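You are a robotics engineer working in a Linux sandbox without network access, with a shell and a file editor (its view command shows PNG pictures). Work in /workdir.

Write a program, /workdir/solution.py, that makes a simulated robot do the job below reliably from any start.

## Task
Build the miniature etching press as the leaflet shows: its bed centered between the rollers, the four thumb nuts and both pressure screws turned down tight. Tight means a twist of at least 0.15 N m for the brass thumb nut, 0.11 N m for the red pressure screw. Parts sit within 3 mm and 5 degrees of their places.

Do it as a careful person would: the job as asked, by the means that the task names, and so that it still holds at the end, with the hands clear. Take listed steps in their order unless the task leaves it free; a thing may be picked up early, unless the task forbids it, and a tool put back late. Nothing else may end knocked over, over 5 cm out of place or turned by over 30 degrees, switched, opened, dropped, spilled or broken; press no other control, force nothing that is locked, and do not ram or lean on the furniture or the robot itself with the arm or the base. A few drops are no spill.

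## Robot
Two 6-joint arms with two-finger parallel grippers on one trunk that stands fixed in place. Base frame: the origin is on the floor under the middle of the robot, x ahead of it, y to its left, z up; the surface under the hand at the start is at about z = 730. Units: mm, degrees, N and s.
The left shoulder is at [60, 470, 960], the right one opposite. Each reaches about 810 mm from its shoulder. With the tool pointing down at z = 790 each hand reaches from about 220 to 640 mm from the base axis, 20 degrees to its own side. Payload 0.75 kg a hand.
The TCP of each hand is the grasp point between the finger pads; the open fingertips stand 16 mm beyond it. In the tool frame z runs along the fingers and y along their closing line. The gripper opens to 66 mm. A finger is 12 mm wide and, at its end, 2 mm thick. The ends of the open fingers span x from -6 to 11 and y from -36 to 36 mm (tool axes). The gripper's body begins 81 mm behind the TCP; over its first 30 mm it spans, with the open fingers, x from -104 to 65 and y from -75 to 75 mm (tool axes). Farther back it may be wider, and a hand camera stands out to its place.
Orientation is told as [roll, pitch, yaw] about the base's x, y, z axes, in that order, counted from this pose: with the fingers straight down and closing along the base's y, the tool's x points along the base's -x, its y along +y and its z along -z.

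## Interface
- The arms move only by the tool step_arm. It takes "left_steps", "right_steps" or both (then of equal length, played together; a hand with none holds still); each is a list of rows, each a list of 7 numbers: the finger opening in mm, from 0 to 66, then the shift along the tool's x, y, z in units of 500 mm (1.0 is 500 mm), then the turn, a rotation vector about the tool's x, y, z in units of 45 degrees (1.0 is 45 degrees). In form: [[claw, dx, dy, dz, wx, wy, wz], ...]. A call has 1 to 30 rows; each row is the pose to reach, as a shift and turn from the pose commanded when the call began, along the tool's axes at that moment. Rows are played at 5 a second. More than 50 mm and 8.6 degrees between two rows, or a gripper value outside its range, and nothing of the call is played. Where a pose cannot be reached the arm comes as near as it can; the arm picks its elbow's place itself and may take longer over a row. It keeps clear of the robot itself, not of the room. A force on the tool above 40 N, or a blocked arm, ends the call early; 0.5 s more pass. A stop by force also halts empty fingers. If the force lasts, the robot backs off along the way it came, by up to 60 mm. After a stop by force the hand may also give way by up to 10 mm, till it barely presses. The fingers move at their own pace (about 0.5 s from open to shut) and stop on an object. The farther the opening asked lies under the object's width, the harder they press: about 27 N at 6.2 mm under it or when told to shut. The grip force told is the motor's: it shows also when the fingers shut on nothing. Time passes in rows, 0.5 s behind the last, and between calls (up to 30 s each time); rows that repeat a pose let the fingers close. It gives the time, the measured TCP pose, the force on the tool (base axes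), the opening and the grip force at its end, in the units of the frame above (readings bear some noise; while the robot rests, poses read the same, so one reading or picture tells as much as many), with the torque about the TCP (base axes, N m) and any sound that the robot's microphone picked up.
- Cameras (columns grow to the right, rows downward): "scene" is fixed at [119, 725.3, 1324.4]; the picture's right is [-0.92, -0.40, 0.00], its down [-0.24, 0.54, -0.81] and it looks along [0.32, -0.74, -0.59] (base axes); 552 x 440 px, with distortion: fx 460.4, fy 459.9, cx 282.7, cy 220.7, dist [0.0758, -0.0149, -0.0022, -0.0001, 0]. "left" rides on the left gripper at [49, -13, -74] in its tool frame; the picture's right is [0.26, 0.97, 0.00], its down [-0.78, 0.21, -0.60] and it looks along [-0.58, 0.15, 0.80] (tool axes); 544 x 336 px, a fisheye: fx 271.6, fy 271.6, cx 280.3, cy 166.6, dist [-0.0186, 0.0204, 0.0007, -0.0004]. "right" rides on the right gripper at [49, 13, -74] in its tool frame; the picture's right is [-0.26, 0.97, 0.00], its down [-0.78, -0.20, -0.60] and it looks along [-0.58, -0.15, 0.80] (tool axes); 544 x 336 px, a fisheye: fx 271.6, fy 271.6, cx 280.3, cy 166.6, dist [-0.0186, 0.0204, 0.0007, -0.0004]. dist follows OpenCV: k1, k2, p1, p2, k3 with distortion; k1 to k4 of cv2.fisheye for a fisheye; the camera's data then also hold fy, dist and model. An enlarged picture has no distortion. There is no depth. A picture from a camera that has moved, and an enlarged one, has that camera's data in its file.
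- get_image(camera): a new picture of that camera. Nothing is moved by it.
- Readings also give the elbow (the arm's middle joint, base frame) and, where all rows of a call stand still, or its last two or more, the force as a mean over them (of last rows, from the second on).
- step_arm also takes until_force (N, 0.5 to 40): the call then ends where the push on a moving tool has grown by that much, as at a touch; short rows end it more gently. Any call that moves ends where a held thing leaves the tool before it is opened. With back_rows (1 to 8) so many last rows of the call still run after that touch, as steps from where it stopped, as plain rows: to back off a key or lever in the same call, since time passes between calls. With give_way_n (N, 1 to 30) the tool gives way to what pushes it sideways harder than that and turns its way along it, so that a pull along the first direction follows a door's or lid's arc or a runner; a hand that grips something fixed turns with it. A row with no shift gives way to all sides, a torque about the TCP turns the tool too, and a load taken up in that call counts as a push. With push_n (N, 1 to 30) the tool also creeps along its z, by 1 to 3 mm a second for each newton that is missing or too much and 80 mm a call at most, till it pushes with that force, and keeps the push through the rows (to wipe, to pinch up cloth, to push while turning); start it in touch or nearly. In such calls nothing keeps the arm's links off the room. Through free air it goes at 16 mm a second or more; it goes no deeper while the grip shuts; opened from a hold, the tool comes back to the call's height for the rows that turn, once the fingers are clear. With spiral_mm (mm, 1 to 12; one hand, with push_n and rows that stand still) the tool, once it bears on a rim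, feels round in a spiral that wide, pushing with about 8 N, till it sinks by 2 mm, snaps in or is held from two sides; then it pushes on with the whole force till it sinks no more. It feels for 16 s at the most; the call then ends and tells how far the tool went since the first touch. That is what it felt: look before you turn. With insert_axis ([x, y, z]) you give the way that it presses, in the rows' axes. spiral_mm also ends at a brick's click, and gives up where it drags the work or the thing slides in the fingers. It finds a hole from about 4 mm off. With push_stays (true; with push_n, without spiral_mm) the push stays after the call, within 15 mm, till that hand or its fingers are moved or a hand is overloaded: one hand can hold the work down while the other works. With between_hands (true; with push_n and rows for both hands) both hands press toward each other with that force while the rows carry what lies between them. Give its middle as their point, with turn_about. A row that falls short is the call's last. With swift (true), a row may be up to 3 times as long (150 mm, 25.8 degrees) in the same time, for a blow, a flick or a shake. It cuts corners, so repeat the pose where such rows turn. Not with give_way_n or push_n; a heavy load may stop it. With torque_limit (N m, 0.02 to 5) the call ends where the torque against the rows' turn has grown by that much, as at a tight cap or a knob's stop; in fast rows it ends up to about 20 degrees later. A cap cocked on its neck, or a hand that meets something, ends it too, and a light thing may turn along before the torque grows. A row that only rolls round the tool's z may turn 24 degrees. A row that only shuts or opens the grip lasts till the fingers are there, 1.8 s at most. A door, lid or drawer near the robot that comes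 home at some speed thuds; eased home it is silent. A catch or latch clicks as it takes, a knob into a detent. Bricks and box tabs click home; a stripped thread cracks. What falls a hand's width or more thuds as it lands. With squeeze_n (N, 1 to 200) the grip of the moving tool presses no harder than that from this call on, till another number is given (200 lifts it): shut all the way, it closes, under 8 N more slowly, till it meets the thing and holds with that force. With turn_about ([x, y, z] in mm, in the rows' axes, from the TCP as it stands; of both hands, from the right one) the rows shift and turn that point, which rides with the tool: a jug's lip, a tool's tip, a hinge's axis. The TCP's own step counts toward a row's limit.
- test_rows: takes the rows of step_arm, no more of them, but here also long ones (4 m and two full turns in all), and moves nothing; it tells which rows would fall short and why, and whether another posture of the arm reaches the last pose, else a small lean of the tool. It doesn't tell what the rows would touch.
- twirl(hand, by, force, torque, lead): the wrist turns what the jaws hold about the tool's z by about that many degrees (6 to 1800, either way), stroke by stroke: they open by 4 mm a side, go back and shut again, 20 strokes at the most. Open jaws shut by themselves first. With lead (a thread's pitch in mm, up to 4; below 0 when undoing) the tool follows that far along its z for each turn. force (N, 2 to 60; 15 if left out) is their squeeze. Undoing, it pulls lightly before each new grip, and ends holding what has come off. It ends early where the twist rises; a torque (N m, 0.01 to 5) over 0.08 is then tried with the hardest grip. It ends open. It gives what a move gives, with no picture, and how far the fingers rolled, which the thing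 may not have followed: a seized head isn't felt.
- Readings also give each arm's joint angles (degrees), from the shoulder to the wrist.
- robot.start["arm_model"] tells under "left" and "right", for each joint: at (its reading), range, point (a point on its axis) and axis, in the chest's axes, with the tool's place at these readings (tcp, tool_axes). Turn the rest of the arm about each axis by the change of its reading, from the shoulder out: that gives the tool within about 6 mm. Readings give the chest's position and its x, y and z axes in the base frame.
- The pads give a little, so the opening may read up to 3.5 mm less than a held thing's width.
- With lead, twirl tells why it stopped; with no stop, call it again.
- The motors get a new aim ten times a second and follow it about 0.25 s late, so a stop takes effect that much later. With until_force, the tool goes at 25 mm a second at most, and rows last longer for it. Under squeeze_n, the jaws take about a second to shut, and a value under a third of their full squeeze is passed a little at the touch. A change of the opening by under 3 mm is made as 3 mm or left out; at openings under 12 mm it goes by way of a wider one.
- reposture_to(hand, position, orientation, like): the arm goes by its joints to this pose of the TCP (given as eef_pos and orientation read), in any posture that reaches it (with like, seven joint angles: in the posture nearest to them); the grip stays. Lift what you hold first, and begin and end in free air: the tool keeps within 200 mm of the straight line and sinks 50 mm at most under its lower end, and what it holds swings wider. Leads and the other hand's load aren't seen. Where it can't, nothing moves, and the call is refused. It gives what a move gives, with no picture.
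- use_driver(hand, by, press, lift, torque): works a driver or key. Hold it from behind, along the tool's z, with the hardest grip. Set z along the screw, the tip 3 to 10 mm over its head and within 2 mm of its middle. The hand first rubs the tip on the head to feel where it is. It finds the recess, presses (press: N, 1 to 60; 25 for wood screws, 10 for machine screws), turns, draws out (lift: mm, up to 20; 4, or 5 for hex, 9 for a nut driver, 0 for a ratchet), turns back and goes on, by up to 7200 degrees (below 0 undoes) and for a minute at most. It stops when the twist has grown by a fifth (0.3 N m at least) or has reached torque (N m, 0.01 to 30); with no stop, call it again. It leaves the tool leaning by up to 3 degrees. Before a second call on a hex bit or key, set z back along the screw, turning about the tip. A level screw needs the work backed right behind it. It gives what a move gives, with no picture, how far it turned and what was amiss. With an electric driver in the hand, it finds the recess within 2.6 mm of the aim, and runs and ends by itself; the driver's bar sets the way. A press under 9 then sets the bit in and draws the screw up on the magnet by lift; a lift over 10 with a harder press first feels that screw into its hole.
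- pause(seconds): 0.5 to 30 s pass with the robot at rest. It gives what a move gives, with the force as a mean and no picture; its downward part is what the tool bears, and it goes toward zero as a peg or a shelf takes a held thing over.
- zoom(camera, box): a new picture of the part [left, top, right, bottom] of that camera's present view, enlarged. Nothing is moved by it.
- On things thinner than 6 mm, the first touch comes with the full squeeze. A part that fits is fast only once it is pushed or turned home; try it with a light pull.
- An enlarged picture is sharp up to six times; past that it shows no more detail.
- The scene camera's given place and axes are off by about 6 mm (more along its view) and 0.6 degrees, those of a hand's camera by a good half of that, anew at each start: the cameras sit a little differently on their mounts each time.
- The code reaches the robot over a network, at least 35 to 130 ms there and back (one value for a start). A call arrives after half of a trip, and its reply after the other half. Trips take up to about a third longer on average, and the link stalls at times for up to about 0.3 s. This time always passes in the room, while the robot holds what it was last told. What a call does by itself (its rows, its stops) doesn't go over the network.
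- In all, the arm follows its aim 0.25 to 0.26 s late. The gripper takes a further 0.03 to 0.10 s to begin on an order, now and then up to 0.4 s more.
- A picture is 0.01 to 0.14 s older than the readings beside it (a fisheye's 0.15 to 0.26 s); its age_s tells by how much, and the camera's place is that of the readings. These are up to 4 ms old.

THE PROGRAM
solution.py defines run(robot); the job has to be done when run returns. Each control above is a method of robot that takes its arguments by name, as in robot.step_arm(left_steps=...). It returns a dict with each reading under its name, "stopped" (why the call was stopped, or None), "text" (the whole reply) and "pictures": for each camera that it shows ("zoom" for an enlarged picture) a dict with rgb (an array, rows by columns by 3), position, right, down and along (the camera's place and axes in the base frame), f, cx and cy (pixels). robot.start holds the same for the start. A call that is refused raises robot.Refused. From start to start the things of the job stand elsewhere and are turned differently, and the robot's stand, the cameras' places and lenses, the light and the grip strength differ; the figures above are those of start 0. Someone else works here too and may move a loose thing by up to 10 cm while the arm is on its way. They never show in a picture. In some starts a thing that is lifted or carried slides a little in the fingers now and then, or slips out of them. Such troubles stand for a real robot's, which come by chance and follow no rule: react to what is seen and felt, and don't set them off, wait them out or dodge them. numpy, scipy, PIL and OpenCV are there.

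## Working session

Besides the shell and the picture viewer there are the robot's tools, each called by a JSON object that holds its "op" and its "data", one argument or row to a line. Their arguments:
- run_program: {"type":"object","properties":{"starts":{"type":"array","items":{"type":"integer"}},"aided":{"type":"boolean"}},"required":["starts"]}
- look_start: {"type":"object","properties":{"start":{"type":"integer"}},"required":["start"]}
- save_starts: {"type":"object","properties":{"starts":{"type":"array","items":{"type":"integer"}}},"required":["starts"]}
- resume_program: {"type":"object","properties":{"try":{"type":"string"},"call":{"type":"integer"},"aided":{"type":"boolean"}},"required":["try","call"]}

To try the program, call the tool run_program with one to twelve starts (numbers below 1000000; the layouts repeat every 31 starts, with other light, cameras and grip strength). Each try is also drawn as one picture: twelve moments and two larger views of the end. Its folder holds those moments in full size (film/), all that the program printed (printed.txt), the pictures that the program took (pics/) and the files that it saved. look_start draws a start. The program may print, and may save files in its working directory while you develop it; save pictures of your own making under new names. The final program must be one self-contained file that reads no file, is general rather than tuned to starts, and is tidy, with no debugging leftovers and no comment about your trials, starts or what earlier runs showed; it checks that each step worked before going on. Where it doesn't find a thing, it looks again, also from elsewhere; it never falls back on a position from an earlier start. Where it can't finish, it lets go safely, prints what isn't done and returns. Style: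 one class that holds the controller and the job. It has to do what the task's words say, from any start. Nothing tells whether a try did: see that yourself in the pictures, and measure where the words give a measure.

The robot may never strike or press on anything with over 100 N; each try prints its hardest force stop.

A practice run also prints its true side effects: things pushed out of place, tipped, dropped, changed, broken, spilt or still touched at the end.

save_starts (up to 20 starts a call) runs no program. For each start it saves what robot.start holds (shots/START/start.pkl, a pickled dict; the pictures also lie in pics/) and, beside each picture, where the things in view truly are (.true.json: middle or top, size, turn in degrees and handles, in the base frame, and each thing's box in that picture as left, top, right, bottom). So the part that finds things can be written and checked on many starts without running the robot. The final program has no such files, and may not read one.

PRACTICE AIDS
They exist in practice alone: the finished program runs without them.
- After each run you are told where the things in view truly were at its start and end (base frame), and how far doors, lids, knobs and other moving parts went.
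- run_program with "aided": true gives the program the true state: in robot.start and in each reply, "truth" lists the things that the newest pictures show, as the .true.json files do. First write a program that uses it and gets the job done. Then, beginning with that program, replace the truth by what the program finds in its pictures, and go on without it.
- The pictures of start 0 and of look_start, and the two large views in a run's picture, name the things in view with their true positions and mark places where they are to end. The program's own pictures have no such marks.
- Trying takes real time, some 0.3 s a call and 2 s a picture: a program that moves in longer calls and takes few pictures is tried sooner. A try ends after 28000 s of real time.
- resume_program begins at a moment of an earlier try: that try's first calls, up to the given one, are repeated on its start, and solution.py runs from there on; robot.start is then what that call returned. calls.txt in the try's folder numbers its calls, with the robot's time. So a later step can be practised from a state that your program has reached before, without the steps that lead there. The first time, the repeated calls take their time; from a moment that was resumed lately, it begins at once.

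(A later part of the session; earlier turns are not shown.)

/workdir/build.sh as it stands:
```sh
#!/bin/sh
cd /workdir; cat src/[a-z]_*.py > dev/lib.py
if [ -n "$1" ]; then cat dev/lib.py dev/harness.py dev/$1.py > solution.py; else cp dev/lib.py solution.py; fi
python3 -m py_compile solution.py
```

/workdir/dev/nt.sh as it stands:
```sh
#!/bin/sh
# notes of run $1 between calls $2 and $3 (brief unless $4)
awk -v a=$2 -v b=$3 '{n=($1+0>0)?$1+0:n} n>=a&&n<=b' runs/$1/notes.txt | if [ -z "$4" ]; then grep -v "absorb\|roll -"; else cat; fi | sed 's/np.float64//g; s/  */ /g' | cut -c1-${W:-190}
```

```bash
cd /workdir; cat src/f_plan.py | tail -n +301; cat src/g_job.py
```

```text
            left = norm(way) - off @ ahead
            if left < 2:
                break
            off -= ahead * (off @ ahead)
            ease = 0 if lift else np.clip(.5 * (self.reading[arm.name + '_ft_force'][2] + 1) - .4 * off[2], -5, 7)
            command = shift(*(ahead * min(max(left, 5), 11) - off * [.6, .6, 0] + ease * UP)) @ command
            self.play(arm, [blend(arm.command, command, .5), command])

    def move_frame(self, way):
        """Tows the frame by a wall, easing its weight, or shoves it sideways with both fingertips."""
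        arm, arm.opening, handle, way = self.handle_for(way)
        towing = way[0] != 0
        self.travel(arm, self.drawn_in(arm, shift(z=110) @ self.frame.pose @ handle))
        self.scan(arm)
        if not self.see(arm, self.frame, 15) or self.in_the_way(self.frame.pose, way, 9):
            raise RuntimeError("the frame's way isn't clear")
        tool = self.frame.pose @ handle
        self.hop(arm, self.drawn_in(arm, shift(z=80) @ tool), 20)
        for _ in range(2):
            self.hop(arm, shift(z=25) @ tool, 70, .6)
        if self.sink(arm, (self.tool(arm) - tool)[2, 3]) > 4:
            raise RuntimeError('the fingers met the frame')
        try:
            if towing:
                self.set_opening(arm, 0)
            self.drive(arm, way + unit(way) * (0 if towing else 6), 17 if towing else 0)
        finally:
            moved, arm.droop = (self.tool(arm) - tool)[:2, 3], DROOP
            self.glide(arm, [shift(*-unit(way) * (0 if towing else 6)) @ self.tool(arm)], 15)
            if towing:
                self.set_opening(arm, 26)
            self.rise(arm, 100)
            self.belief[12:14] += moved
            self.settle()
            self.loosen_frame(20, 15)
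            self.see_frame(arm, 20, range(-24, 25, 6))

    def bring_frame(self, axis, goal):
        """Clears the frame's way and moves it to that x or y."""
        self.empty_hands()
        for _ in range(16):
            for kind in self.missing():
                self.look_for(kind)
            way = np.eye(2)[axis] * (goal - self.frame.pose[axis, 3])
            if norm(way) < 6 or axis == 0 and way[0] > 0:
                way = np.zeros(2)
            blockers = [thing for thing in self.in_the_way(self.frame.pose, way, 14) if is_movable(thing)] or self.hemmed_in(way)
            if blockers:
                self.relay(blockers)
            elif way.any():
                self.move_frame(way)
            else:
                return
        raise RuntimeError("the frame didn't come")

    # ------------------------------------------------------------ putting parts in place

    def miss(self, arm, host, seat):
        """How far the held part is shifted and turned from its place, in the base's axes."""
        place, pose = self.place_for(arm, host, seat), self.tool(arm) @ arm.grip
        return np.r_[(pose - place)[:3, 3], untwist(nearest_alike(seat.kind, pose, place) @ inv(place))[3:]]

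    def place_for(self, arm, host, seat):
        return nearest_alike(seat.kind, host.pose @ seat.pose, arm.goal)

    def over(self, arm, host, seat, height):
        """The tool's pose with the held part so high over its place."""
        return shift(z=height) @ self.place_for(arm, host, seat) @ inv(arm.grip)

    def lower_in(self, arm, host, seat):
        """Lowers the held part lightly. An upper bearing is edged past the plain roller's end, and the fingers stay above that."""
        drop = seat.drop
        if seat.kind is UPPER:
            drop = ROLLER_TOP + 2.5 - apply(self.over(arm, host, seat, 0), finger_shape(19).corners)[:, 2].min()
        for height in sorted({max(seat.entry - 4, drop), drop}, reverse=True):
            if seat.kind is UPPER and height == drop:
                self.play(arm, [shift(y=2.5 * np.sign(seat.pose[1, 3])) @ arm.command])
            if self.sink(arm, self.miss(arm, host, seat)[2] - height, 3) > (4.5 if seat.kind is SCREW and height == drop else 1.8):
                return False
        return seat.kind is not ROLLER or abs(self.miss(arm, host, seat)[1]) < .8

    def insert(self, arm, host, seat):
        """Lines the held part up by sight and lowers it lightly, anew each time it lands on an edge."""
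        low = (host.pose @ seat.pose)[2, 3] + seat.entry + seat.kind.shape.corners[:, 2].min()
        rise, high = max(30., apply(host.pose, host.kind.shape.corners)[:, 2].max() + 3 - low), False
        self.travel(arm, self.drawn_in(arm, self.over(arm, host, seat, seat.entry + rise + 10)))
        for attempt in range(20):
            if attempt < 2 or attempt % 3 == 0:
                self.check_hold(arm)
                if not self.see(arm, host, 2 if attempt else 12) and not attempt:
                    raise RuntimeError("the %s can't be seen" % host.kind.name)
            miss = self.miss(arm, host, seat)
            was_high, high = high, attempt > 0 and miss[2] > seat.entry + 7
            if was_high and high:
                raise RuntimeError("something lies in the %s's place" % seat.kind.name)
            if attempt and not high and norm(miss[:2]) < 1.1 and norm(miss[3:]) < 2:
                if self.lower_in(arm, host, seat):
                    return
                self.rise(arm, max(seat.entry + 6 - self.miss(arm, host, seat)[2], 0))
            if not attempt and rise > 30:
                self.hop(arm, self.drawn_in(arm, self.over(arm, host, seat, seat.entry + rise - 15)), 20)
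            self.hop(arm, self.over(arm, host, seat, seat.entry + 3), rise, .5 if attempt else 1.)
        raise RuntimeError("the %s doesn't go in" % seat.kind.name)

    def fetch(self, seat):
        """Takes a part for the seat in hand, after moving it to a handier place if need be."""
        goals = [(0., shift(z=seat.drop) @ self.frame.pose @ seat.pose)]
        for _ in range(6):
            things = [thing for thing in self.things if thing.kind is seat.kind and not thing.done]
            things = [thing for thing in things if thing.host is self.frame] or things
            if not things:
                raise RuntimeError("no %s can be found" % seat.kind.name)
            least = min(grasp.cost + self.easiest_goal(arm, things[0], grasp.grip, grasp.width, goals)[0]
                        for arm, grasp in product(self.arms, seat.kind.grasps))
            if least == np.inf:
                raise RuntimeError("the %s's place isn't free" % seat.kind.name)
            arm = next((arm for arm in self.arms if arm.held), None)
            if arm:
                _, arm.goal = self.easiest_goal(arm, arm.held, arm.grip, arm.span, goals, least + 7)
                if arm.held.kind is seat.kind and arm.goal is not None:
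                    return arm
                self.put_aside(arm)
                continue
            plans = [plan for plan in (self.plan(thing, seat.kind.grasps, goals) for thing in things) if plan.cost < least + 5]
            if plans:
                self.take(min(plans, key=lambda plan: plan.cost - plan.thing.pose[1, 3] * seat.pose[1, 3] / 2000))
            else:
                self.relay(things)
        raise RuntimeError("no %s can be taken" % seat.kind.name)

    def sitter(self, seat):
        """The part that stands about in this place, if any."""
        return next((thing for thing in self.things if thing.kind is seat.kind and thing.host is self.frame
                     and norm((thing.seat - seat.pose)[:2, 3]) < 3 + seat.kind.shape.radius / 10
                     and difference(seat.kind, thing.seat, seat.pose)[1] < 8), None)

    def seek(self, seat):
        """Looks for a lost part of the seat's kind, on the table and then in the seat, and gives what stands there."""
        if seat.kind in self.missing() and not any(arm.held for arm in self.arms):
            self.look_for(seat.kind)
            if seat.kind in self.missing() and not self.sitter(seat):
                thing, raised = a_thing(seat.kind, seat.pose, self.frame), [shift(z=z) @ seat.pose for z in range(0, 13, 3)]
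                if all(self.sightings(self.right, thing, others=raised)):
                    self.things.append(thing)
        return self.sitter(seat)

    def sightings(self, arm, thing, turns=(-60, 30, -20), others=()):
        """Looks at a part in the frame from one side after another (None: from here), and tells each time whether it showed."""
        for turn in turns:
            if turn is not None:
                self.travel(arm, self.vantage(arm, thing.pose[:3, 3], 230, turn * arm.side))
            yield self.see(arm, self.frame, 3 if turn is None else 10) and self.see_seated(arm, thing, 4., others)

    def verdict(self, arm, thing, seat, turns):
        """Above zero if most views show the part in its place, below zero if most show it off."""
        votes, place = 0, nearest_alike(seat.kind, seat.pose, thing.seat)
        for seen in self.sightings(arm, thing, turns, [shift(z=height) @ place for height in (0, 3, 6)]):
            if seen:
                votes += 1 if is_home(thing.seat, seat) else -1
            if not -2 < votes < 1:
                break
        return votes

    def confirm(self, arm, thing, seat):
        """Checks that a part that has just been let go is in its place."""
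        votes = self.verdict(arm, thing, seat, (None, -60, 30, -20, 60))
        thing.done = votes > 0
        if votes == 0 and not self.see_seated(arm, thing, 15):
            self.forget(thing)
        if not thing.done:
            raise RuntimeError("the %s isn't down in its place" % seat.kind.name)

    def plan_in_place(self, thing, choices):
        plan = self.plan(thing, choices, [(0., thing.pose)])
        if plan.cost == np.inf:
            raise RuntimeError('the %s is out of reach' % thing.kind.name)
        return plan

    def slide(self, thing, seat):
        """Grips the bed or the plain roller where it lies, square to the frame, and slides it to its place."""
        plan = self.plan_in_place(thing, thing.kind.grasps)
        plan.tool = rot('z', untwist(inv(thing.seat) @ nearest_alike(seat.kind, seat.pose, thing.seat))[5]) @ plan.tool
        self.grip(plan)
        arm, arm.goal = plan.arm, thing.pose
        try:
            self.see_held(arm)
            for _ in range(12):
                miss = self.miss(arm, self.frame, seat)[:2]
                if norm(miss / seat.slack[:2]) < .4:
                    break
                self.play(arm, [shift(*-unit(miss) * np.clip(norm(miss), 1, 2)) @ arm.command])
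        finally:
            self.let_go(arm)
        return arm

    def press_home(self, thing):
        """Presses a bearing down with the shut fingertips."""
        options = [(*self.easiest(arm, [thing.pose @ grasp.tool for grasp in PRESSES], 0, thing), arm) for arm in self.arms]
        _, tool, arm = min(options, key=lambda option: option[0])
        if tool is None:
            raise RuntimeError('the %s is out of reach' % thing.kind.name)
        tool, arm.opening = inv(self.frame.pose) @ tool, 0
        self.travel(arm, self.drawn_in(arm, shift(z=60) @ self.frame.pose @ tool))
        self.see(arm, self.frame, 12)
        for share in 1, .6:
            self.hop(arm, shift(z=6) @ self.frame.pose @ tool, share=share)
        self.sink(arm, 18)
        self.rise(arm, 40)
        self.set_opening(arm, 40)
        return arm

    def lay(self, seat):
        """Puts a part in its place, or rights one that has come to lie nearly so, and checks it."""
        thing = self.seek(seat)
        height = (thing.seat - seat.pose)[2, 3] if thing else np.inf
        if (seat is BED_SEAT or seat is ROLLER_SEAT and self.sitter(FIRST_UPPER)) and height < seat.slack[2]:
            arm = self.slide(thing, seat)
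        elif seat.kind is UPPER and height < 12:
            arm = self.press_home(thing)
        else:
            arm = self.fetch(seat)
            thing = arm.held
            self.insert(arm, self.frame, seat)
            self.let_go(arm)
        thing.host, thing.seat = self.frame, nearest_alike(seat.kind, seat.pose, inv(self.frame.pose) @ thing.pose)
        self.confirm(arm, thing, seat)

    def recheck(self, seat):
        """Rights the bed or the plain roller if a later step has shifted it."""
        thing = self.sitter(seat)
        if not thing or self.verdict(self.right, thing, seat, (-60, 30, -20)) < 0:
            self.lay(seat)

    # ------------------------------------------------------------ turning nuts and screws down

    def roll(self, arm, degrees, pace=23., sinking=0., **options):
        """Sets the opening, then rolls the tool about its own axis; tells whether a rising twist ended that."""
        turns = np.linspace(0, degrees, int(abs(degrees) / pace) + 2)
        rows = [[float(arm.opening), 0, 0, sinking / 500, 0, 0, turn / 45] for turn in turns]
        reply = self.call('step_arm', **{arm.name + '_steps': rows}, **options)
        try:
            self.follow(arm, arm.command @ shift(z=sinking) @ rot('z', degrees), reply)
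        except RuntimeError:
            if not re.search('torque grew|left the tool', reply['stopped'] or ''):
                raise
        return 'torque grew' in (reply['stopped'] or '')

    def roll_left(self, arm):
        """How far the wrist can still turn a thread down."""
        return STROKE / 2 + arm.side * self.read_joints(arm)[5]

    def reach_head(self, thing):
        plan = self.plan_in_place(thing, thing.kind.grasps[:1])
        self.close_in(plan)
        return plan.arm

    def tip_offset(self, arm, thing):
        """How far the fingertips are from where they should grip a head."""
        return apply(inv(thing.pose) @ self.tool(arm), [0, 0, 16]) - apply(thing.kind.grasps[0].tool, [0, 0, 16])

    def wind_back(self, arm, thing, seat, lift=0.):
        """Opens the fingers, rolls back for the next stroke and sees that they still stand round the head."""
        arm.opening = thing.kind.grasps[0].width + 13
        if norm(self.tip_offset(arm, thing)[:2]) < 7 and angle(-self.tool(arm)[:3, 2], UP) < 7:
            self.roll(arm, self.roll_left(arm) - STROKE, sinking=-lift)
            if self.see_seated(arm, thing, 3.):
                off = self.tip_offset(arm, thing)
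                if norm(off[:2]) < 4 and (seat.pose - thing.seat)[2, 3] - 4 < off[2] < 4 and angle(-self.tool(arm)[:3, 2], UP) < 4:
                    if off[2] > 1:
                        self.sink(arm, off[2], 0)
                    return arm
        self.set_opening(arm, arm.opening)
        self.rise(arm, 40)
        return self.reach_head(thing)

    def twist_by(self, arm, degrees):
        """Rolls on a little and gives the torque against that, the wrist's own friction included."""
        self.roll(arm, degrees, 4)
        return self.reading[arm.name + '_moment'][2]

    def tighten(self, arm, kind, opening):
        """Turns a head on till the fingers slip on it, and tells whether that twist was enough.

        No torque stop is used here, since the hand swings back after one and would loosen the thread.
        """
        idle, twists = np.mean([self.twist_by(arm, 6) for _ in range(3)]), []
        arm.opening = opening
        for _ in range(18):
            against = self.twist_by(arm, 6) - idle
            if twists or against > .08:
                twists.append(against)
            reached = sorted(twists)[-2] / kind.tight if len(twists) > 2 else 0
            if reached > 1.5 or len(twists) == 8:
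                break
        self.set_opening(arm, kind.grasps[0].width + 13)
        return reached > 1.2

    def turn_down(self, arm, thing, seat):
        """Turns a nut or screw down with a light grip till it bears, then tightens it."""
        light, bears = thing.kind.grasps[0].width - thing.kind.pinch, False
        openings = iter([light - .2] * 2 * (thing.kind is SCREW))
        for _ in range(20):
            height, push = (thing.seat - seat.pose)[2, 3], 0.
            if bears and height < seat.slack[2]:
                if self.tighten(arm, thing.kind, next(openings, 0)):
                    return arm
                bears = False
            elif self.roll_left(arm) > 40:
                arm.opening, push = light, 1.2 * (height > 5)
                bears = self.roll(arm, self.roll_left(arm), sinking=push, torque_limit=.08)
            arm = self.wind_back(arm, thing, seat, 0 if bears else push)
        raise RuntimeError("the %s doesn't come tight" % thing.kind.name)

    def screw_on(self, seat):
        """Sets a nut or screw on its thread, with the camera facing the frame, and turns it down tight with an upright hand."""
        thing = self.seek(seat)
        if thing:
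            arm = self.reach_head(thing)
        else:
            arm, place = self.fetch(seat), shift(z=seat.drop) @ self.frame.pose @ seat.pose
            outward = (place - self.frame.pose)[:3, 3] * [1, 1, 0]
            tool = min((place @ turn @ inv(arm.grip) for turn in SPINS),
                       key=lambda tool: self.easiest(arm, [tool], arm.span + 5, arm.held, .5)[0] + angle(tool[:3, 0], outward) / 45)
            arm.goal = tool @ arm.grip
            self.insert(arm, self.frame, seat)
            thing, arm.held = arm.held, None
            thing.host, thing.seat = self.frame, shift(z=seat.drop) @ seat.pose
            self.settle()
            if norm((self.tool(arm) - thing.pose)[:2, 3]) > 3 or angle(-self.tool(arm)[:3, 2], UP) > 3:
                arm = self.wind_back(arm, thing, seat)
        arm = self.turn_down(arm, thing, seat)
        self.rise(arm, 40)
        self.confirm(arm, thing, seat)

    # ------------------------------------------------------------ the job

    def recover(self, arm):
        """Gets a hand up and clear after something went wrong; it keeps only a part that it still holds."""
        if arm.held and not self.holds(arm):
            arm.held.pose = self.tool(arm) @ arm.grip
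            self.forget(arm.held)
            arm.held = None
        if not arm.held and arm.opening < self.width(arm) + 3:
            self.set_opening(arm, min(self.width(arm) + 8, 66))
        if self.lowest(arm, self.tool(arm)) < CLEAR:
            self.rise(arm, CLEAR - self.lowest(arm, self.tool(arm)))

    def persist(self, step, *arguments, tries=12):
        """Does a step, anew from a safe state whenever it goes wrong, and now and then with a fresh look at the table."""
        for attempt in range(tries):
            try:
                for arm in self.arms if attempt else ():
                    self.recover(arm)
                if attempt % 3 == 2 and self.things:
                    self.view_frame(self.right if self.left.held else self.left)
                if attempt % 3 == 0 and attempt:
                    self.empty_hands()
                if attempt in (4, 7, 10) and self.things and not any(arm.held for arm in self.arms):
                    self.things = [thing for thing in self.things if thing is self.frame or thing.host is self.frame]
                    self.survey()
                return step(*arguments)
            except (RuntimeError, ValueError, self.robot.Refused) as error:
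                trouble = error
        raise RuntimeError(trouble)

    def place_frame(self):
        """Brings the frame to where both hands reach it with the fingers straight down."""
        self.bring_frame(0, self.nearest_x())
        self.bring_frame(1, self.station(self.frame.pose)[1])

    def withdraw(self, arm):
        """Sets down what a hand still holds and takes it well away."""
        if arm.held:
            self.put_aside(arm)
        self.park(arm)

    def build(self):
        """Does the steps in the leaflet's order, and tells what is left undone."""
        steps = [('find the frame', self.calibrate), ('find the parts', self.survey), ('bring the frame into reach', self.place_frame)]
        for seat in LAID:
            steps.append(('put in the ' + seat.kind.name, self.lay, seat))
            if seat is FIRST_UPPER:
                steps.append(('check the plain roller', self.recheck, ROLLER_SEAT))
        steps.append(('check the bed', self.recheck, BED_SEAT))
        steps += [('turn down a ' + seat.kind.name, self.screw_on, seat) for seat in SCREWED]
        try:
            while steps:
                self.persist(*steps[0][1:])
                steps.pop(0)
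        except RuntimeError as error:
            print('Stopped: %s. Not done: %s.' % (error, '; '.join(step[0] for step in steps)))
        for arm in self.arms:
            try:
                self.recover(arm)
                self.persist(self.withdraw, arm, tries=3)
            except RuntimeError as error:
                print('The %s hand is not clear: %s.' % (arm.name, error))


def run(robot):
    PressBuilder(robot).build()
```

```bash
cd /workdir; ./build.sh x19; for s in 128 145; do echo == $s; grep -n '####\|!!!!\|STOP' runs/050_start$s/notes.txt | cut -c1-260; done; echo; W=170 dev/nt.sh 050_start145 85 106 all | tail -40
```

```text
== 128
63:100 !!!! FAILED RuntimeError('a pose was out of reach') t 115.3 ['<lambda>', 'tumble', 'travel', 'swing', 'reposture', 'glide', 'play', 'follow']
== 145
64:102 STOP stopped in row 10 (left hand): the held thing left the tool; the commanded pose is now the measured one
66:102 !!!! FAILED RuntimeError('stopped in row 10 (left hand): the held thing left the tool; the commanded pose is now the measured one') t 104.2 ['<lambda>', 'tumble', 'travel', 'swing', 'reposture', 'glide', 'play', 'follow']
70:114 #### STATE bridge [([421.0, 352.0, 735.0], 0), ([469.0, 375.0, 738.0], 90)] TRUE [((430.0, 351.0, 736.0), 0), ((482.0, 377.0, 738.0), 90)]

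85 ==== MARK survey t 76.0
85 -- take left bridge [266.29 247.39 735. ] cost 0.1 tilt 0 t 76.0
90 see bridge s0.88 n233 t0.89 b0.00 [-1.01 0.65 0.01 0.31 -0.73 -0. ]
90 absorb left bridge score 0.88 chi 0.2 inn [ 0.3 0.44 0.01 0.31 -0.73 -0.06] [ 0.11 -0.18 0.23 -0.03 2.18 -0.9 ] 
92 hop err [1.49 0.35 0.57] [-0.51 -0.02 -0.17] droop [-0.22 0.28 0.52 -0.11 0.08 0.05]
93 see bridge s0.87 n326 t0.88 b0.00 [ 0.38 -0.35 0.65 -1.23 -1.17 0.12]
93 absorb left bridge score 0.87 chi 1.2 inn [ 0.26 -0.32 0.65 -1.23 -1.16 -0.12] [ 0.11 -0.02 0.1 0.09 2.36 -0.89] 
94 hop err [-0.39 0.19 1.13] [-0.18 -0.06 0.25] droop [-0.21 0.09 0.66 -0.07 0.02 -0.13]
95 see bridge s0.85 n326 t0.87 b0.00 [-0.11 -0.06 0.44 -0.95 -1.04 0.02]
95 absorb left bridge score 0.85 chi 1.1 inn [ 0.23 -0.41 0.44 -0.96 -1.04 -0.09] [ 0.11 0.03 0.08 0.19 2.46 -0.87] 
96 sink 13.0 short -1.0 moved [ 0.3 0.02 -14.07] F [-2.6, 3.7, 3.0]
98 rise 40 [ 1.77 -0.44 39.5 ]
99 held bridge s0.87 n268 change [-0.69 -0.01 -0.53 -1.43 -0.49 0.1 ] pos [ 3.11 0.01 15.5 ] w 15.2
102 STOP stopped in row 10 (left hand): the held thing left the tool; the commanded pose is now the measured one
102 SOUND heard: thud
102 !!!! FAILED RuntimeError('stopped in row 10 (left hand): the held thing left the tool; the commanded pose is now the measured one') t 104.2 ['<lambda>', 'tumble', 'tr
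104 ==== MARK <lambda> t 105.9
```

```bash
cd /workdir; cat src/e_look.py
```

```text
    # ------------------------------------------------------------ looking

    def zoom(self, arm, point, radius):
        """An enlarged picture of what lies within radius of a point given in the camera's axes."""
        u, v = project(arm.lens, point)[0]
        half = np.clip(272 * radius / norm(point), 36, 166)
        u, v = np.clip(u, half, 543 - half), np.clip(v, half, 335 - half)
        box = [int(u - half), int(v - half), int(u + half), int(v + half)]
        return make_view(self.call('zoom', camera=arm.name, box=box)['pictures']['zoom'])

    def zoom_on(self, arm, thing, doubt):
        return self.zoom(arm, apply(inv(self.camera(arm)), thing.pose[:3, 3]), 1.1 * thing.kind.shape.radius + doubt + 4)

    def calibrate_eye(self, arm):
        """Finds how the camera sits on the hand from the fingers in its picture."""
        self.set_opening(arm, 30)
        fingers, nominal = tip_shape(self.width(arm)), inv(EYES[arm.name])
        view = self.zoom(arm, nominal[:3, 3], 45)
        best = max((fit(view, fingers, pose, (), stiffness((5, 5, 5, .35, .35, .35)), (20, 16, 12, 8, 5, 3, 2, 2), nominal)
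                    for pose in search(view, fingers, [nominal @ shift(z=z) for z in (-5, 0, 5)], (), 70, blur=8)),
                   key=lambda found: found.score)
        if best.score > .7:
            arm.eye = inv(best.pose)
        self.set_opening(arm, 66)
        return best.score > .7

    def vantage(self, arm, point, distance, turn=0., lean=0.):
        """A tool pose that shows the point between the open fingers, leaning out as far as the reach asks."""
        across = np.cross(np.subtract(point, shoulder(arm.side)), UP)
        for more in range(0, 80, 3):
            pose = twist([0, 0, 0, *unit(across) * (lean + more)]) @ rot('z', turn) @ DOWN
            pose = placed(pose, point - pose[:3, :3] @ (arm.eye[:3, 3] + distance * unit([-.4, 0, 1])))
            if norm(wrist(arm.side, pose)) < REACH - 10:
                break
        return pose

    def blockers(self, arm, thing):
        """What may hide a thing from the camera, in the camera's axes."""
        back = inv(self.camera(arm))
        found = [(finger_shape(self.width(arm)), inv(arm.eye), .8)]
        for other in self.things:
            if other is arm.held and other is not thing:
                found.append((other.kind.shape, inv(arm.eye) @ arm.grip, .5))
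            elif other is not thing and not (thing.kind is REST and other.host is thing) and norm((other.pose - thing.pose)[:3, 3]) < 200:
                found.append((other.kind.shape, back @ other.pose, .3))
        return found

    def recognise(self, arm, view, thing, poses, doubt, tilt=2.):
        """The best fit of a thing near one of the poses, which may be off by doubt mm, and how well the colours agree."""
        shape, back, blockers = thing.shape, inv(self.camera(arm)), self.blockers(arm, thing)
        poses = [back @ pose for pose in poses]
        scale = view.f[0] / norm(poses[0][:3, 3])
        wide = doubt > 2 and (len(poses) > 1 or doubt * scale > 12)
        if wide:
            poses = search(view, shape, poses, blockers, int(min(doubt * scale, 200)) + 4, keep=min(len(poses), 5))
        slack = (10, 10, 2 * tilt, tilt, tilt, 15) if doubt > 2 else (doubt, doubt, doubt / 2, tilt, tilt, tilt)
        fits = [fit(view, shape, pose, blockers, stiffness(slack, inv(back) @ pose),
                    (16, 12, 8, 5, 3, 2, 2, 2) if wide else (8, 5, 3, 2, 2, 2)) for pose in poses]
        found = max(fits, key=lambda found: found.score * min(len(found.points) / 40, 1), default=Record(score=0., good=False))
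        if fits and (thing.kind is REST and found.score > .35 or thing is self.frame or self.knows(thing) and not thing.host):
            enough = .94 if thing.kind is BED else .8 if thing.kind in (FRAME, REST) else .65
            found = polish(view, shape, found, blockers, stiffness((10, 10, 4, 2, 2, 4), inv(back) @ found.pose), enough)
        if fits:
            masks = colours(view, arm.table)
            found.tint, found.bare = (share_on(mask, view, found.pose, found.points)
                                      for mask in (grown(masks[thing.kind.colour], 4), ~grown(~masks['table'], 3)))
            found.good = (found.score > thing.kind.merit - .05 and found.tint >= thing.kind.tint and len(found.points) > 25
                          and found.bare < (.45 if found.score > .72 else .25))
        return found

    def absorb(self, arm, found, thing):
        """Corrects the belief about the joints by a fit of a thing whose height and tilt are known.

        A sight of the frame that the joints can't explain means that it has been moved.
        """
        sight = unit(inv(found.pose)[:3, 3]) * norm(found.pose[:3, 3]) * .004
        noise = np.linalg.inv(found.information) + np.diag([.15] * 3 + [.1 if thing is self.frame else 1.5] * 3) ** 2
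        noise[:3, :3] += np.outer(sight, sight)
        whiten, root = np.linalg.cholesky(np.linalg.inv(noise)).T, np.linalg.cholesky(self.doubt)
        joints, known = self.read_joints(arm), placed(thing.pose, [0, 0, thing.pose[2, 3]])
        seen = self.camera(arm) @ found.pose
        turn = untwist(seen @ inv(known))[5]

        def unpack(x):
            belief = self.belief + root @ x[:15]
            if thing is self.frame:
                return belief, shift(*belief[12:14], TABLE) @ rot('z', belief[14])
            return belief, shift(*(seen[:2, 3] + x[15:17])) @ rot('z', turn + x[17]) @ known

        def misfit(x):
            belief, pose = unpack(x)
            camera = forward(arm.side, joints + belief[arm.slots]) @ arm.eye
            return np.r_[whiten @ untwist(inv(camera @ found.pose) @ pose), x[:15], x[15:] / 100]

        solved = least_squares(misfit, np.zeros(18), method='lm')
        if thing is self.frame and solved.cost > 7 and self.doubt[12, 12] < 50:
            self.loosen_frame(10, 8)
            return self.absorb(arm, found, thing)
        self.belief, thing.pose = unpack(solved.x)
        self.doubt = root @ np.linalg.inv(solved.jac.T @ solved.jac)[:15, :15] @ root.T
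        self.settle()
        return 2 * solved.cost

    def settle(self):
        """Moves the frame to where it is believed to be, and with it and the roller rest what rides on them."""
        self.frame.pose = shift(*self.belief[12:14], TABLE) @ rot('z', self.belief[14])
        for thing in self.things:
            if thing.host:
                thing.pose = thing.host.pose @ thing.seat

    def loosen_frame(self, mm, degrees):
        self.doubt[12:, 12:] += np.diag([mm, mm, degrees]) ** 2

    def see_frame(self, arm, doubt=10., turns=(0,), tilt=2.):
        view = self.zoom(arm, apply(inv(self.camera(arm)) @ self.frame.pose, [0, 0, 45]), 105 + doubt)
        for doubt, turns in (doubt, turns), (doubt + 15, sorted({*turns, -10, -5, 5, 10})):
            found = self.recognise(arm, view, self.frame, [self.frame.pose @ rot('z', turn) for turn in turns], doubt, tilt)
            if found.score > .6 and len(found.points) > (35 if doubt > 3 else 15):
                self.absorb(arm, found, self.frame)
                return True
        return False

    def see(self, arm, thing, doubt=10.):
        """Finds a thing again near where it is believed to rest."""
        if thing is self.frame:
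            self.loosen_frame(.5, .3)
            return self.see_frame(arm, doubt)
        if thing.host is self.frame:
            return self.see_seated(arm, thing, 4. if self.see(arm, self.frame, doubt) else 6.)
        if thing.host:
            return self.see(arm, thing.host, doubt)
        if thing.kind is REST:
            thing.shape = rest_shape(*(other.kind.cradle for other in self.things if other.host is thing))
        view = self.zoom_on(arm, thing, doubt)
        found = self.recognise(arm, view, thing, [thing.pose], max(doubt, 3))
        seen = found.good and not (len(thing.kind.rests) > 2 and self.juts_out(arm, view, thing, found.pose))
        if seen:
            self.absorb(arm, found, thing)
        return seen

    def juts_out(self, arm, view, thing, pose):
        """Whether a thing's colour shows beyond its fit, as it does when the thing has tipped over."""
        mask, body = colours(view, arm.table)[thing.kind.colour], silhouette(view, thing.shape, pose)
        stray = mask & grown(body, int(min(5 * view.f[0] / norm(pose[:3, 3]), 60))) & ~grown(body, 2)
        for shape, place, _ in self.blockers(arm, thing):
            stray &= ~grown(silhouette(view, shape, place), 6)
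        return stray.sum() > .08 * (mask & body).sum()

    def see_seated(self, arm, thing, doubt, others=()):
        """Measures how a part lies in the frame, trying other likely places too; a view that leaves it open doesn't count."""
        view = self.zoom_on(arm, thing, doubt)
        starts = [(thing.pose, slack) for slack in {min(doubt, 2), doubt}] + [(self.frame.pose @ other, 2) for other in others]
        found = max((self.recognise(arm, view, thing, [pose], slack, slack / 2) for pose, slack in starts),
                    key=lambda found: found.good * found.score)
        seen = found.good and np.linalg.inv(found.information).diagonal()[:3].max() < (6 if thing.kind in (NUT, SCREW) else 1.7)
        if seen:
            thing.pose = self.camera(arm) @ found.pose
            thing.seat = inv(self.frame.pose) @ thing.pose
        return seen

    def see_neighbours(self, arm, thing):
        """Finds again what stands close by a thing, so that the room between them is known from one view."""
        for other in self.things:
            if (other is not thing and other is not thing.host and not other.host
                    and gap(thing.kind.shape, thing.pose, other.kind.shape, other.pose, 30) < 25):
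                self.see(arm, other, 12)

    def see_held(self, arm, doubt=4.):
        """Measures how the held part sits in the fingers; it may have slid or turned between them."""
        shape, back, arm.held.pose = arm.held.kind.shape, inv(arm.eye), self.tool(arm) @ arm.grip
        view = self.zoom(arm, apply(back, arm.grip[:3, 3]), 1.1 * shape.radius + 6)
        blockers, stiff = self.blockers(arm, arm.held), stiffness((3, .7, 3, 2, 8, 3), arm.grip)
        slid = [back @ shift(x, 0, z) @ arm.grip for x, z in ((0, 0), (-2.5, 0), (2.5, 0), (0, 2.5))]
        turned = [back @ shift(z=16) @ rot('y', a) @ shift(z=-16) @ arm.grip for a in range(-20, 21, 5)]
        starts = [(pose, (6, 4)) for pose in slid]
        starts += [(pose, (12, 8)) for pose in slid[:1] + search(view, shape, turned, blockers, int(doubt * view.f[0] / 105), keep=3)]
        fits = [fit(view, shape, pose, blockers, stiff, (*reaches, 5, 3, 2, 2, 2, 2)) for pose, reaches in starts]
        found = max(fits, key=lambda found: found.score + .02 * (found is fits[0]))
        enough = .94 if arm.held.kind is BED else arm.held.kind.merit + .05
        found = polish(view, shape, found, blockers, stiffness((3, 2, 3, 6, 8, 6), arm.grip), enough)
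        seen = found.score > min(.5, arm.held.kind.merit - .05)
        if seen:
            arm.grip = nearest_alike(arm.held.kind, arm.eye @ found.pose, arm.grip)
        return seen

    def overview(self, arm):
        """A whole picture, where each of its pixels meets the table's level, and which of them do so nearby."""
        view, camera = make_view(self.call('get_image', camera=arm.name)['pictures'][arm.name]), self.camera(arm)
        ground = ground_points(view, camera)
        cells = cells_of(ground)
        return view, ground, ((cells > 0) & (cells < MAP_SIZE)).all(2) & (np.linalg.norm(ground - camera[:3, 3], axis=2) < 620)

    def learn_table(self, arm):
        view, _, near = self.overview(arm)
        arm.table = np.median(view.tone[near & (view.tone[..., 0] > 4.5)][:, 1:], axis=0)

    def patches(self, arm):
        """Patches of colour in a whole picture that no known thing explains, largest first."""
        (view, ground, near), camera = self.overview(arm), self.camera(arm)
        masks = colours(view, arm.table)
        self.bare[tuple(cells_of(ground[near & ~grown(~masks['table'], 1)]).T)] = True
        for thing in self.things:
            pose = inv(camera) @ thing.pose
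            body = silhouette(view, thing.kind.shape, pose)
            shown = body.sum() > 40 and near[body].all() and inside(view, project(view, apply(pose, thing.kind.shape.corners))).all()
            if shown and thing is not self.frame and not thing.host and masks['table'][body].mean() > .75:
                self.forget(thing)
        size = np.abs(np.cross(np.gradient(ground, axis=0), np.gradient(ground, axis=1))[..., 2])
        found = []
        covers = [(thing.kind, grown(silhouette(view, thing.kind.shape, inv(camera) @ thing.pose), 3)) for thing in self.things]
        for colour in sorted({kind.colour for kind in KINDS}):
            mask = masks[colour] & near
            for kind, cover in covers:
                if kind is not BLOCK or colour != SCREW.colour:
                    mask &= ~cover
            mask = cv2.morphologyEx(mask.astype(np.uint8), cv2.MORPH_OPEN, np.ones((2, 2), np.uint8)) > 0
            boss = masks['brass'] & (colour == BRIDGE.colour)
            count, labels = cv2.connectedComponents(grown(mask | boss, 3).astype(np.uint8))
            for label in np.flatnonzero(np.bincount(labels[mask], size[mask], count) > 40):
                patch = (labels == label) & mask
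                around = grown(patch, 7) & ~grown(patch, 4)
                if (masks['table'] | masks['wood'])[around].mean() > .4 and patch.sum() > 12:
                    ray = camera[:3, :3] @ rays(view, np.argwhere(patch).mean(0)[::-1])[0]
                    found.append(Record(colour=colour, area=size[patch].sum(), ray=ray,
                                        spot=camera[:3, 3] + ray * (TABLE + 10 - camera[2, 3]) / ray[2]))
        return sorted(found, key=lambda patch: -patch.area)

    def guesses(self, kind, patch, rest):
        """Poses in which a thing of that kind would make this patch of colour."""
        poses = []
        for turn in range(0, 360, 10 if kind.shape.radius < 60 else 5):
            pose = shift(z=TABLE) @ rot('z', turn) @ rest
            if poses and difference(kind, pose, poses[0])[1] < 2:
                break
            spot = apply(pose, kind.middle)
            poses.append(shift(*(patch.spot + patch.ray * (spot[2] - patch.spot[2]) / patch.ray[2] - spot)) @ pose)
        return poses

    def loads(self, kind):
        """The sets of rollers that may lie on a thing of that kind, the fullest first; one that was lost may lie elsewhere."""
        rollers = [roller for roller in self.missing() if kind is REST and roller in (WHEEL, ROLLER)]
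        return [load for count in (2, 1, 0) for load in combinations(rollers, count)
                if all(roller in load or roller.name in self.last_places for roller in rollers)]

    def face_wheel(self, arm, view, rest, found):
        """A fit of the rollers' rest that is turned so that the handwheel falls on red."""
        red = grown(colours(view, arm.table)[WHEEL.colour], 4)
        for turn in HALF_TURN:
            other = self.recognise(arm, view, rest, [self.camera(arm) @ found.pose @ turn], 2)
            if other.score and share_on(red, view, other.pose, other.points[other.points[:, 1] < -60]) > .6:
                return other
        return Record(score=0.)

    def identify(self, arm, patch, kinds):
        """Looks closely at a patch of colour and adds the thing that makes it, if it is of one of the kinds."""
        trials = [(kind, load, np.allclose(rest[2], kind.rests[0][2]) and load == self.loads(kind)[0], self.guesses(kind, patch, rest))
                  for kind in kinds if kind.colour == patch.colour and kind.area[0] < patch.area < kind.area[1]
                  for rest in kind.rests for load in self.loads(kind)]
        if not trials:
            return
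        radius = max(kind.shape.radius * (1.7 if kind is WHEEL else 1.1) for kind, *_ in trials)
        view = self.zoom(arm, apply(inv(self.camera(arm)), patch.spot), radius + 15)
        masks, results = colours(view, arm.table), []
        for kind, load, usual, poses in trials:
            thing = a_thing(kind, poses[0])
            if load:
                thing.shape = rest_shape(*(roller.cradle for roller in load))
            found = self.recognise(arm, view, thing, poses, 6 + .3 * kind.shape.radius)
            if found.score and WHEEL in load:
                found = self.face_wheel(arm, view, thing, found)
            if found.score:
                body, seen = silhouette(view, thing.shape, found.pose), self.camera(arm) @ found.pose
                thing.pose = min(poses, key=lambda pose: norm(untwist(inv(pose) @ seen)[3:]) + abs(pose[2, 3] - seen[2, 3]))
                found.inside = (masks[patch.colour] & body).sum() / ((masks[patch.colour] & grown(body, 20)).sum() + 1)
                results.append((found.good * found.score * found.inside * (1 if usual else .85), found, thing, load))
        if results:
            merit, found, thing, load = max(results, key=lambda result: result[0])
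            lost = thing.kind.name in self.last_places
            if merit > thing.kind.merit * (.85 if lost else 1) and found.whole > .7 and len(found.points) > 40 and self.admit(arm, found, thing):
                self.things += [a_thing(roller, shift(roller.cradle, 0, CRADLE), thing) for roller in load]

    def admit(self, arm, found, thing):
        """Adds a new thing, unless a larger one stands in that place; smaller ones there were seen wrongly."""
        pose = placed(self.camera(arm) @ found.pose, [*(self.camera(arm) @ found.pose)[:2, 3], thing.pose[2, 3]])
        rivals = [other for other in self.things if other.host is not self.frame and {other.kind.name, thing.kind.name} != {SCREW.name, BLOCK.name}
                  and norm((other.pose - pose)[:3, 3]) < 200 and gap(thing.shape, pose, other.kind.shape, other.pose, 1) < -2]
        if any(other.kind.shape.radius >= thing.kind.shape.radius for other in rivals):
            return False
        for other in rivals:
            self.forget(other)
        self.absorb(arm, found, thing)
        self.things.append(thing)
        return True

    def forget(self, thing):
        gone = [other for other in self.things if other is thing or other.host is thing]
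        self.last_places.update({other.kind.name: other.pose[:2, 3] for other in gone})
        self.things = [other for other in self.things if all(other is not one for one in gone)]

    def knows(self, thing):
        return any(other is thing for other in self.things)

    def missing(self):
        return [kind for kind in KINDS if sum(thing.kind is kind for thing in self.things) < kind.count]

    def table_outline(self):
        """The corners of as much of the table's top as has been seen."""
        bare = cv2.morphologyEx(self.bare.astype(np.uint8), cv2.MORPH_CLOSE, np.ones((3, 3), np.uint8))
        cells = np.argwhere(cv2.morphologyEx(bare, cv2.MORPH_OPEN, np.ones((7, 7), np.uint8)))
        return cv2.convexHull((MAP_CORNER + CELL * (cells + .5)).astype(np.float32))

    def scan(self, arm):
        """Looks for the things that are missing in what the camera now shows."""
        patches, outline = self.patches(arm), self.table_outline()
        for patch in patches:
            if (patch.ray[2] < -.68 and cv2.pointPolygonTest(outline, patch.spot[:2].tolist(), True) > 4
                    and not any(norm(bridge.pose[:3, 3] - patch.spot) < 20 for bridge in self.loose(BRIDGE))):
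                self.identify(arm, patch, [kind for kind in self.missing() if kind not in (WHEEL, ROLLER) or self.loose(REST)])

    def loose(self, kind):
        return [thing for thing in self.things if thing.kind is kind and thing.host is not self.frame]

    def look_for(self, kind):
        """Looks round the place where a thing was last lost, then everywhere."""
        self.empty_hands()
        place = self.last_places.setdefault(kind.name, self.middle)
        for rest in self.loose(REST) if kind in (WHEEL, ROLLER) else ():
            self.forget(rest)
        arm = self.left if place[1] > 0 else self.right
        for distance, turn in (260, 0), (340, -70), (340, 60):
            if kind in self.missing():
                self.travel(arm, self.vantage(arm, [*place, TABLE], distance, turn * arm.side, -15))
                self.scan(arm)
        if kind in self.missing():
            self.survey()

    def find_frame(self, arm):
        """Looks for the frame in a whole picture."""
        known, self.things = self.things, []
        patches, self.things = self.patches(arm), known
        for patch in patches:
            if patch.colour == FRAME.colour and patch.area > FRAME.area[0] / 2:
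                before, self.belief[12:] = self.belief[12:].copy(), [*self.guesses(FRAME, patch, FRAME.rests[0])[0][:2, 3], 0]
                self.loosen_frame(60, 30)
                self.settle()
                if self.see_frame(arm, 50, range(-60, 61, 8), 8):
                    return True
                self.belief[12:] = before
                self.settle()
        return False

    def view_frame(self, arm):
        """Looks at the frame from well above, wherever it has got to."""
        self.travel(arm, self.vantage(arm, apply(self.frame.pose, [0, 0, 40]), 310, -25 * arm.side))
        self.loosen_frame(10, 5)
        if not (self.see_frame(arm, 30, (-8, 0, 8), 4) or self.find_frame(arm)):
            raise RuntimeError("the frame can't be found")

    def calibrate(self):
        """Finds the frame, and from it how far the readings of both arms are off."""
        self.things = []
        for arm in self.arms:
            self.reposture(arm, shift(330, 400 * arm.side, TABLE + 270) @ rot('y', 15) @ DOWN)
        for arm in self.arms:
            self.calibrate_eye(arm)
            for x, y in (270, 70), (270, -20), (340, 150), (400, 40):
                self.travel(arm, shift(x, y * arm.side, TABLE + 260) @ rot('y', 10) @ DOWN)
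                self.learn_table(arm)
                if self.see_frame(arm, 70, range(-12, 13, 6), 8) if self.things else self.find_frame(arm):
                    self.things, self.middle = [self.frame], self.frame.pose[:2, 3]
                    break
            else:
                raise RuntimeError("the frame can't be found")
            for turn, lean in (-70, 0), (35, 25), (-25, 0):
                self.travel(arm, self.vantage(arm, apply(self.frame.pose, [0, 0, 40]), 290, turn * arm.side, lean))
                self.see_frame(arm, 30, (-4, 0, 4), 4)

    def survey(self):
        """Looks over the table till every thing is found."""
        x0, y0 = self.middle
        for turn, distance in (0, 370), (-60, 300), (50, 300):
            for arm in self.arms:
                for x, y in (-170, 30), (-130, 260), (90, 300), (90, 130):
                    if self.missing() or not turn:
                        self.travel(arm, self.vantage(arm, [x0 + x, y0 + y * arm.side, TABLE], distance, turn * arm.side, -15))
                        self.scan(arm)
            if not self.missing():
                return
```

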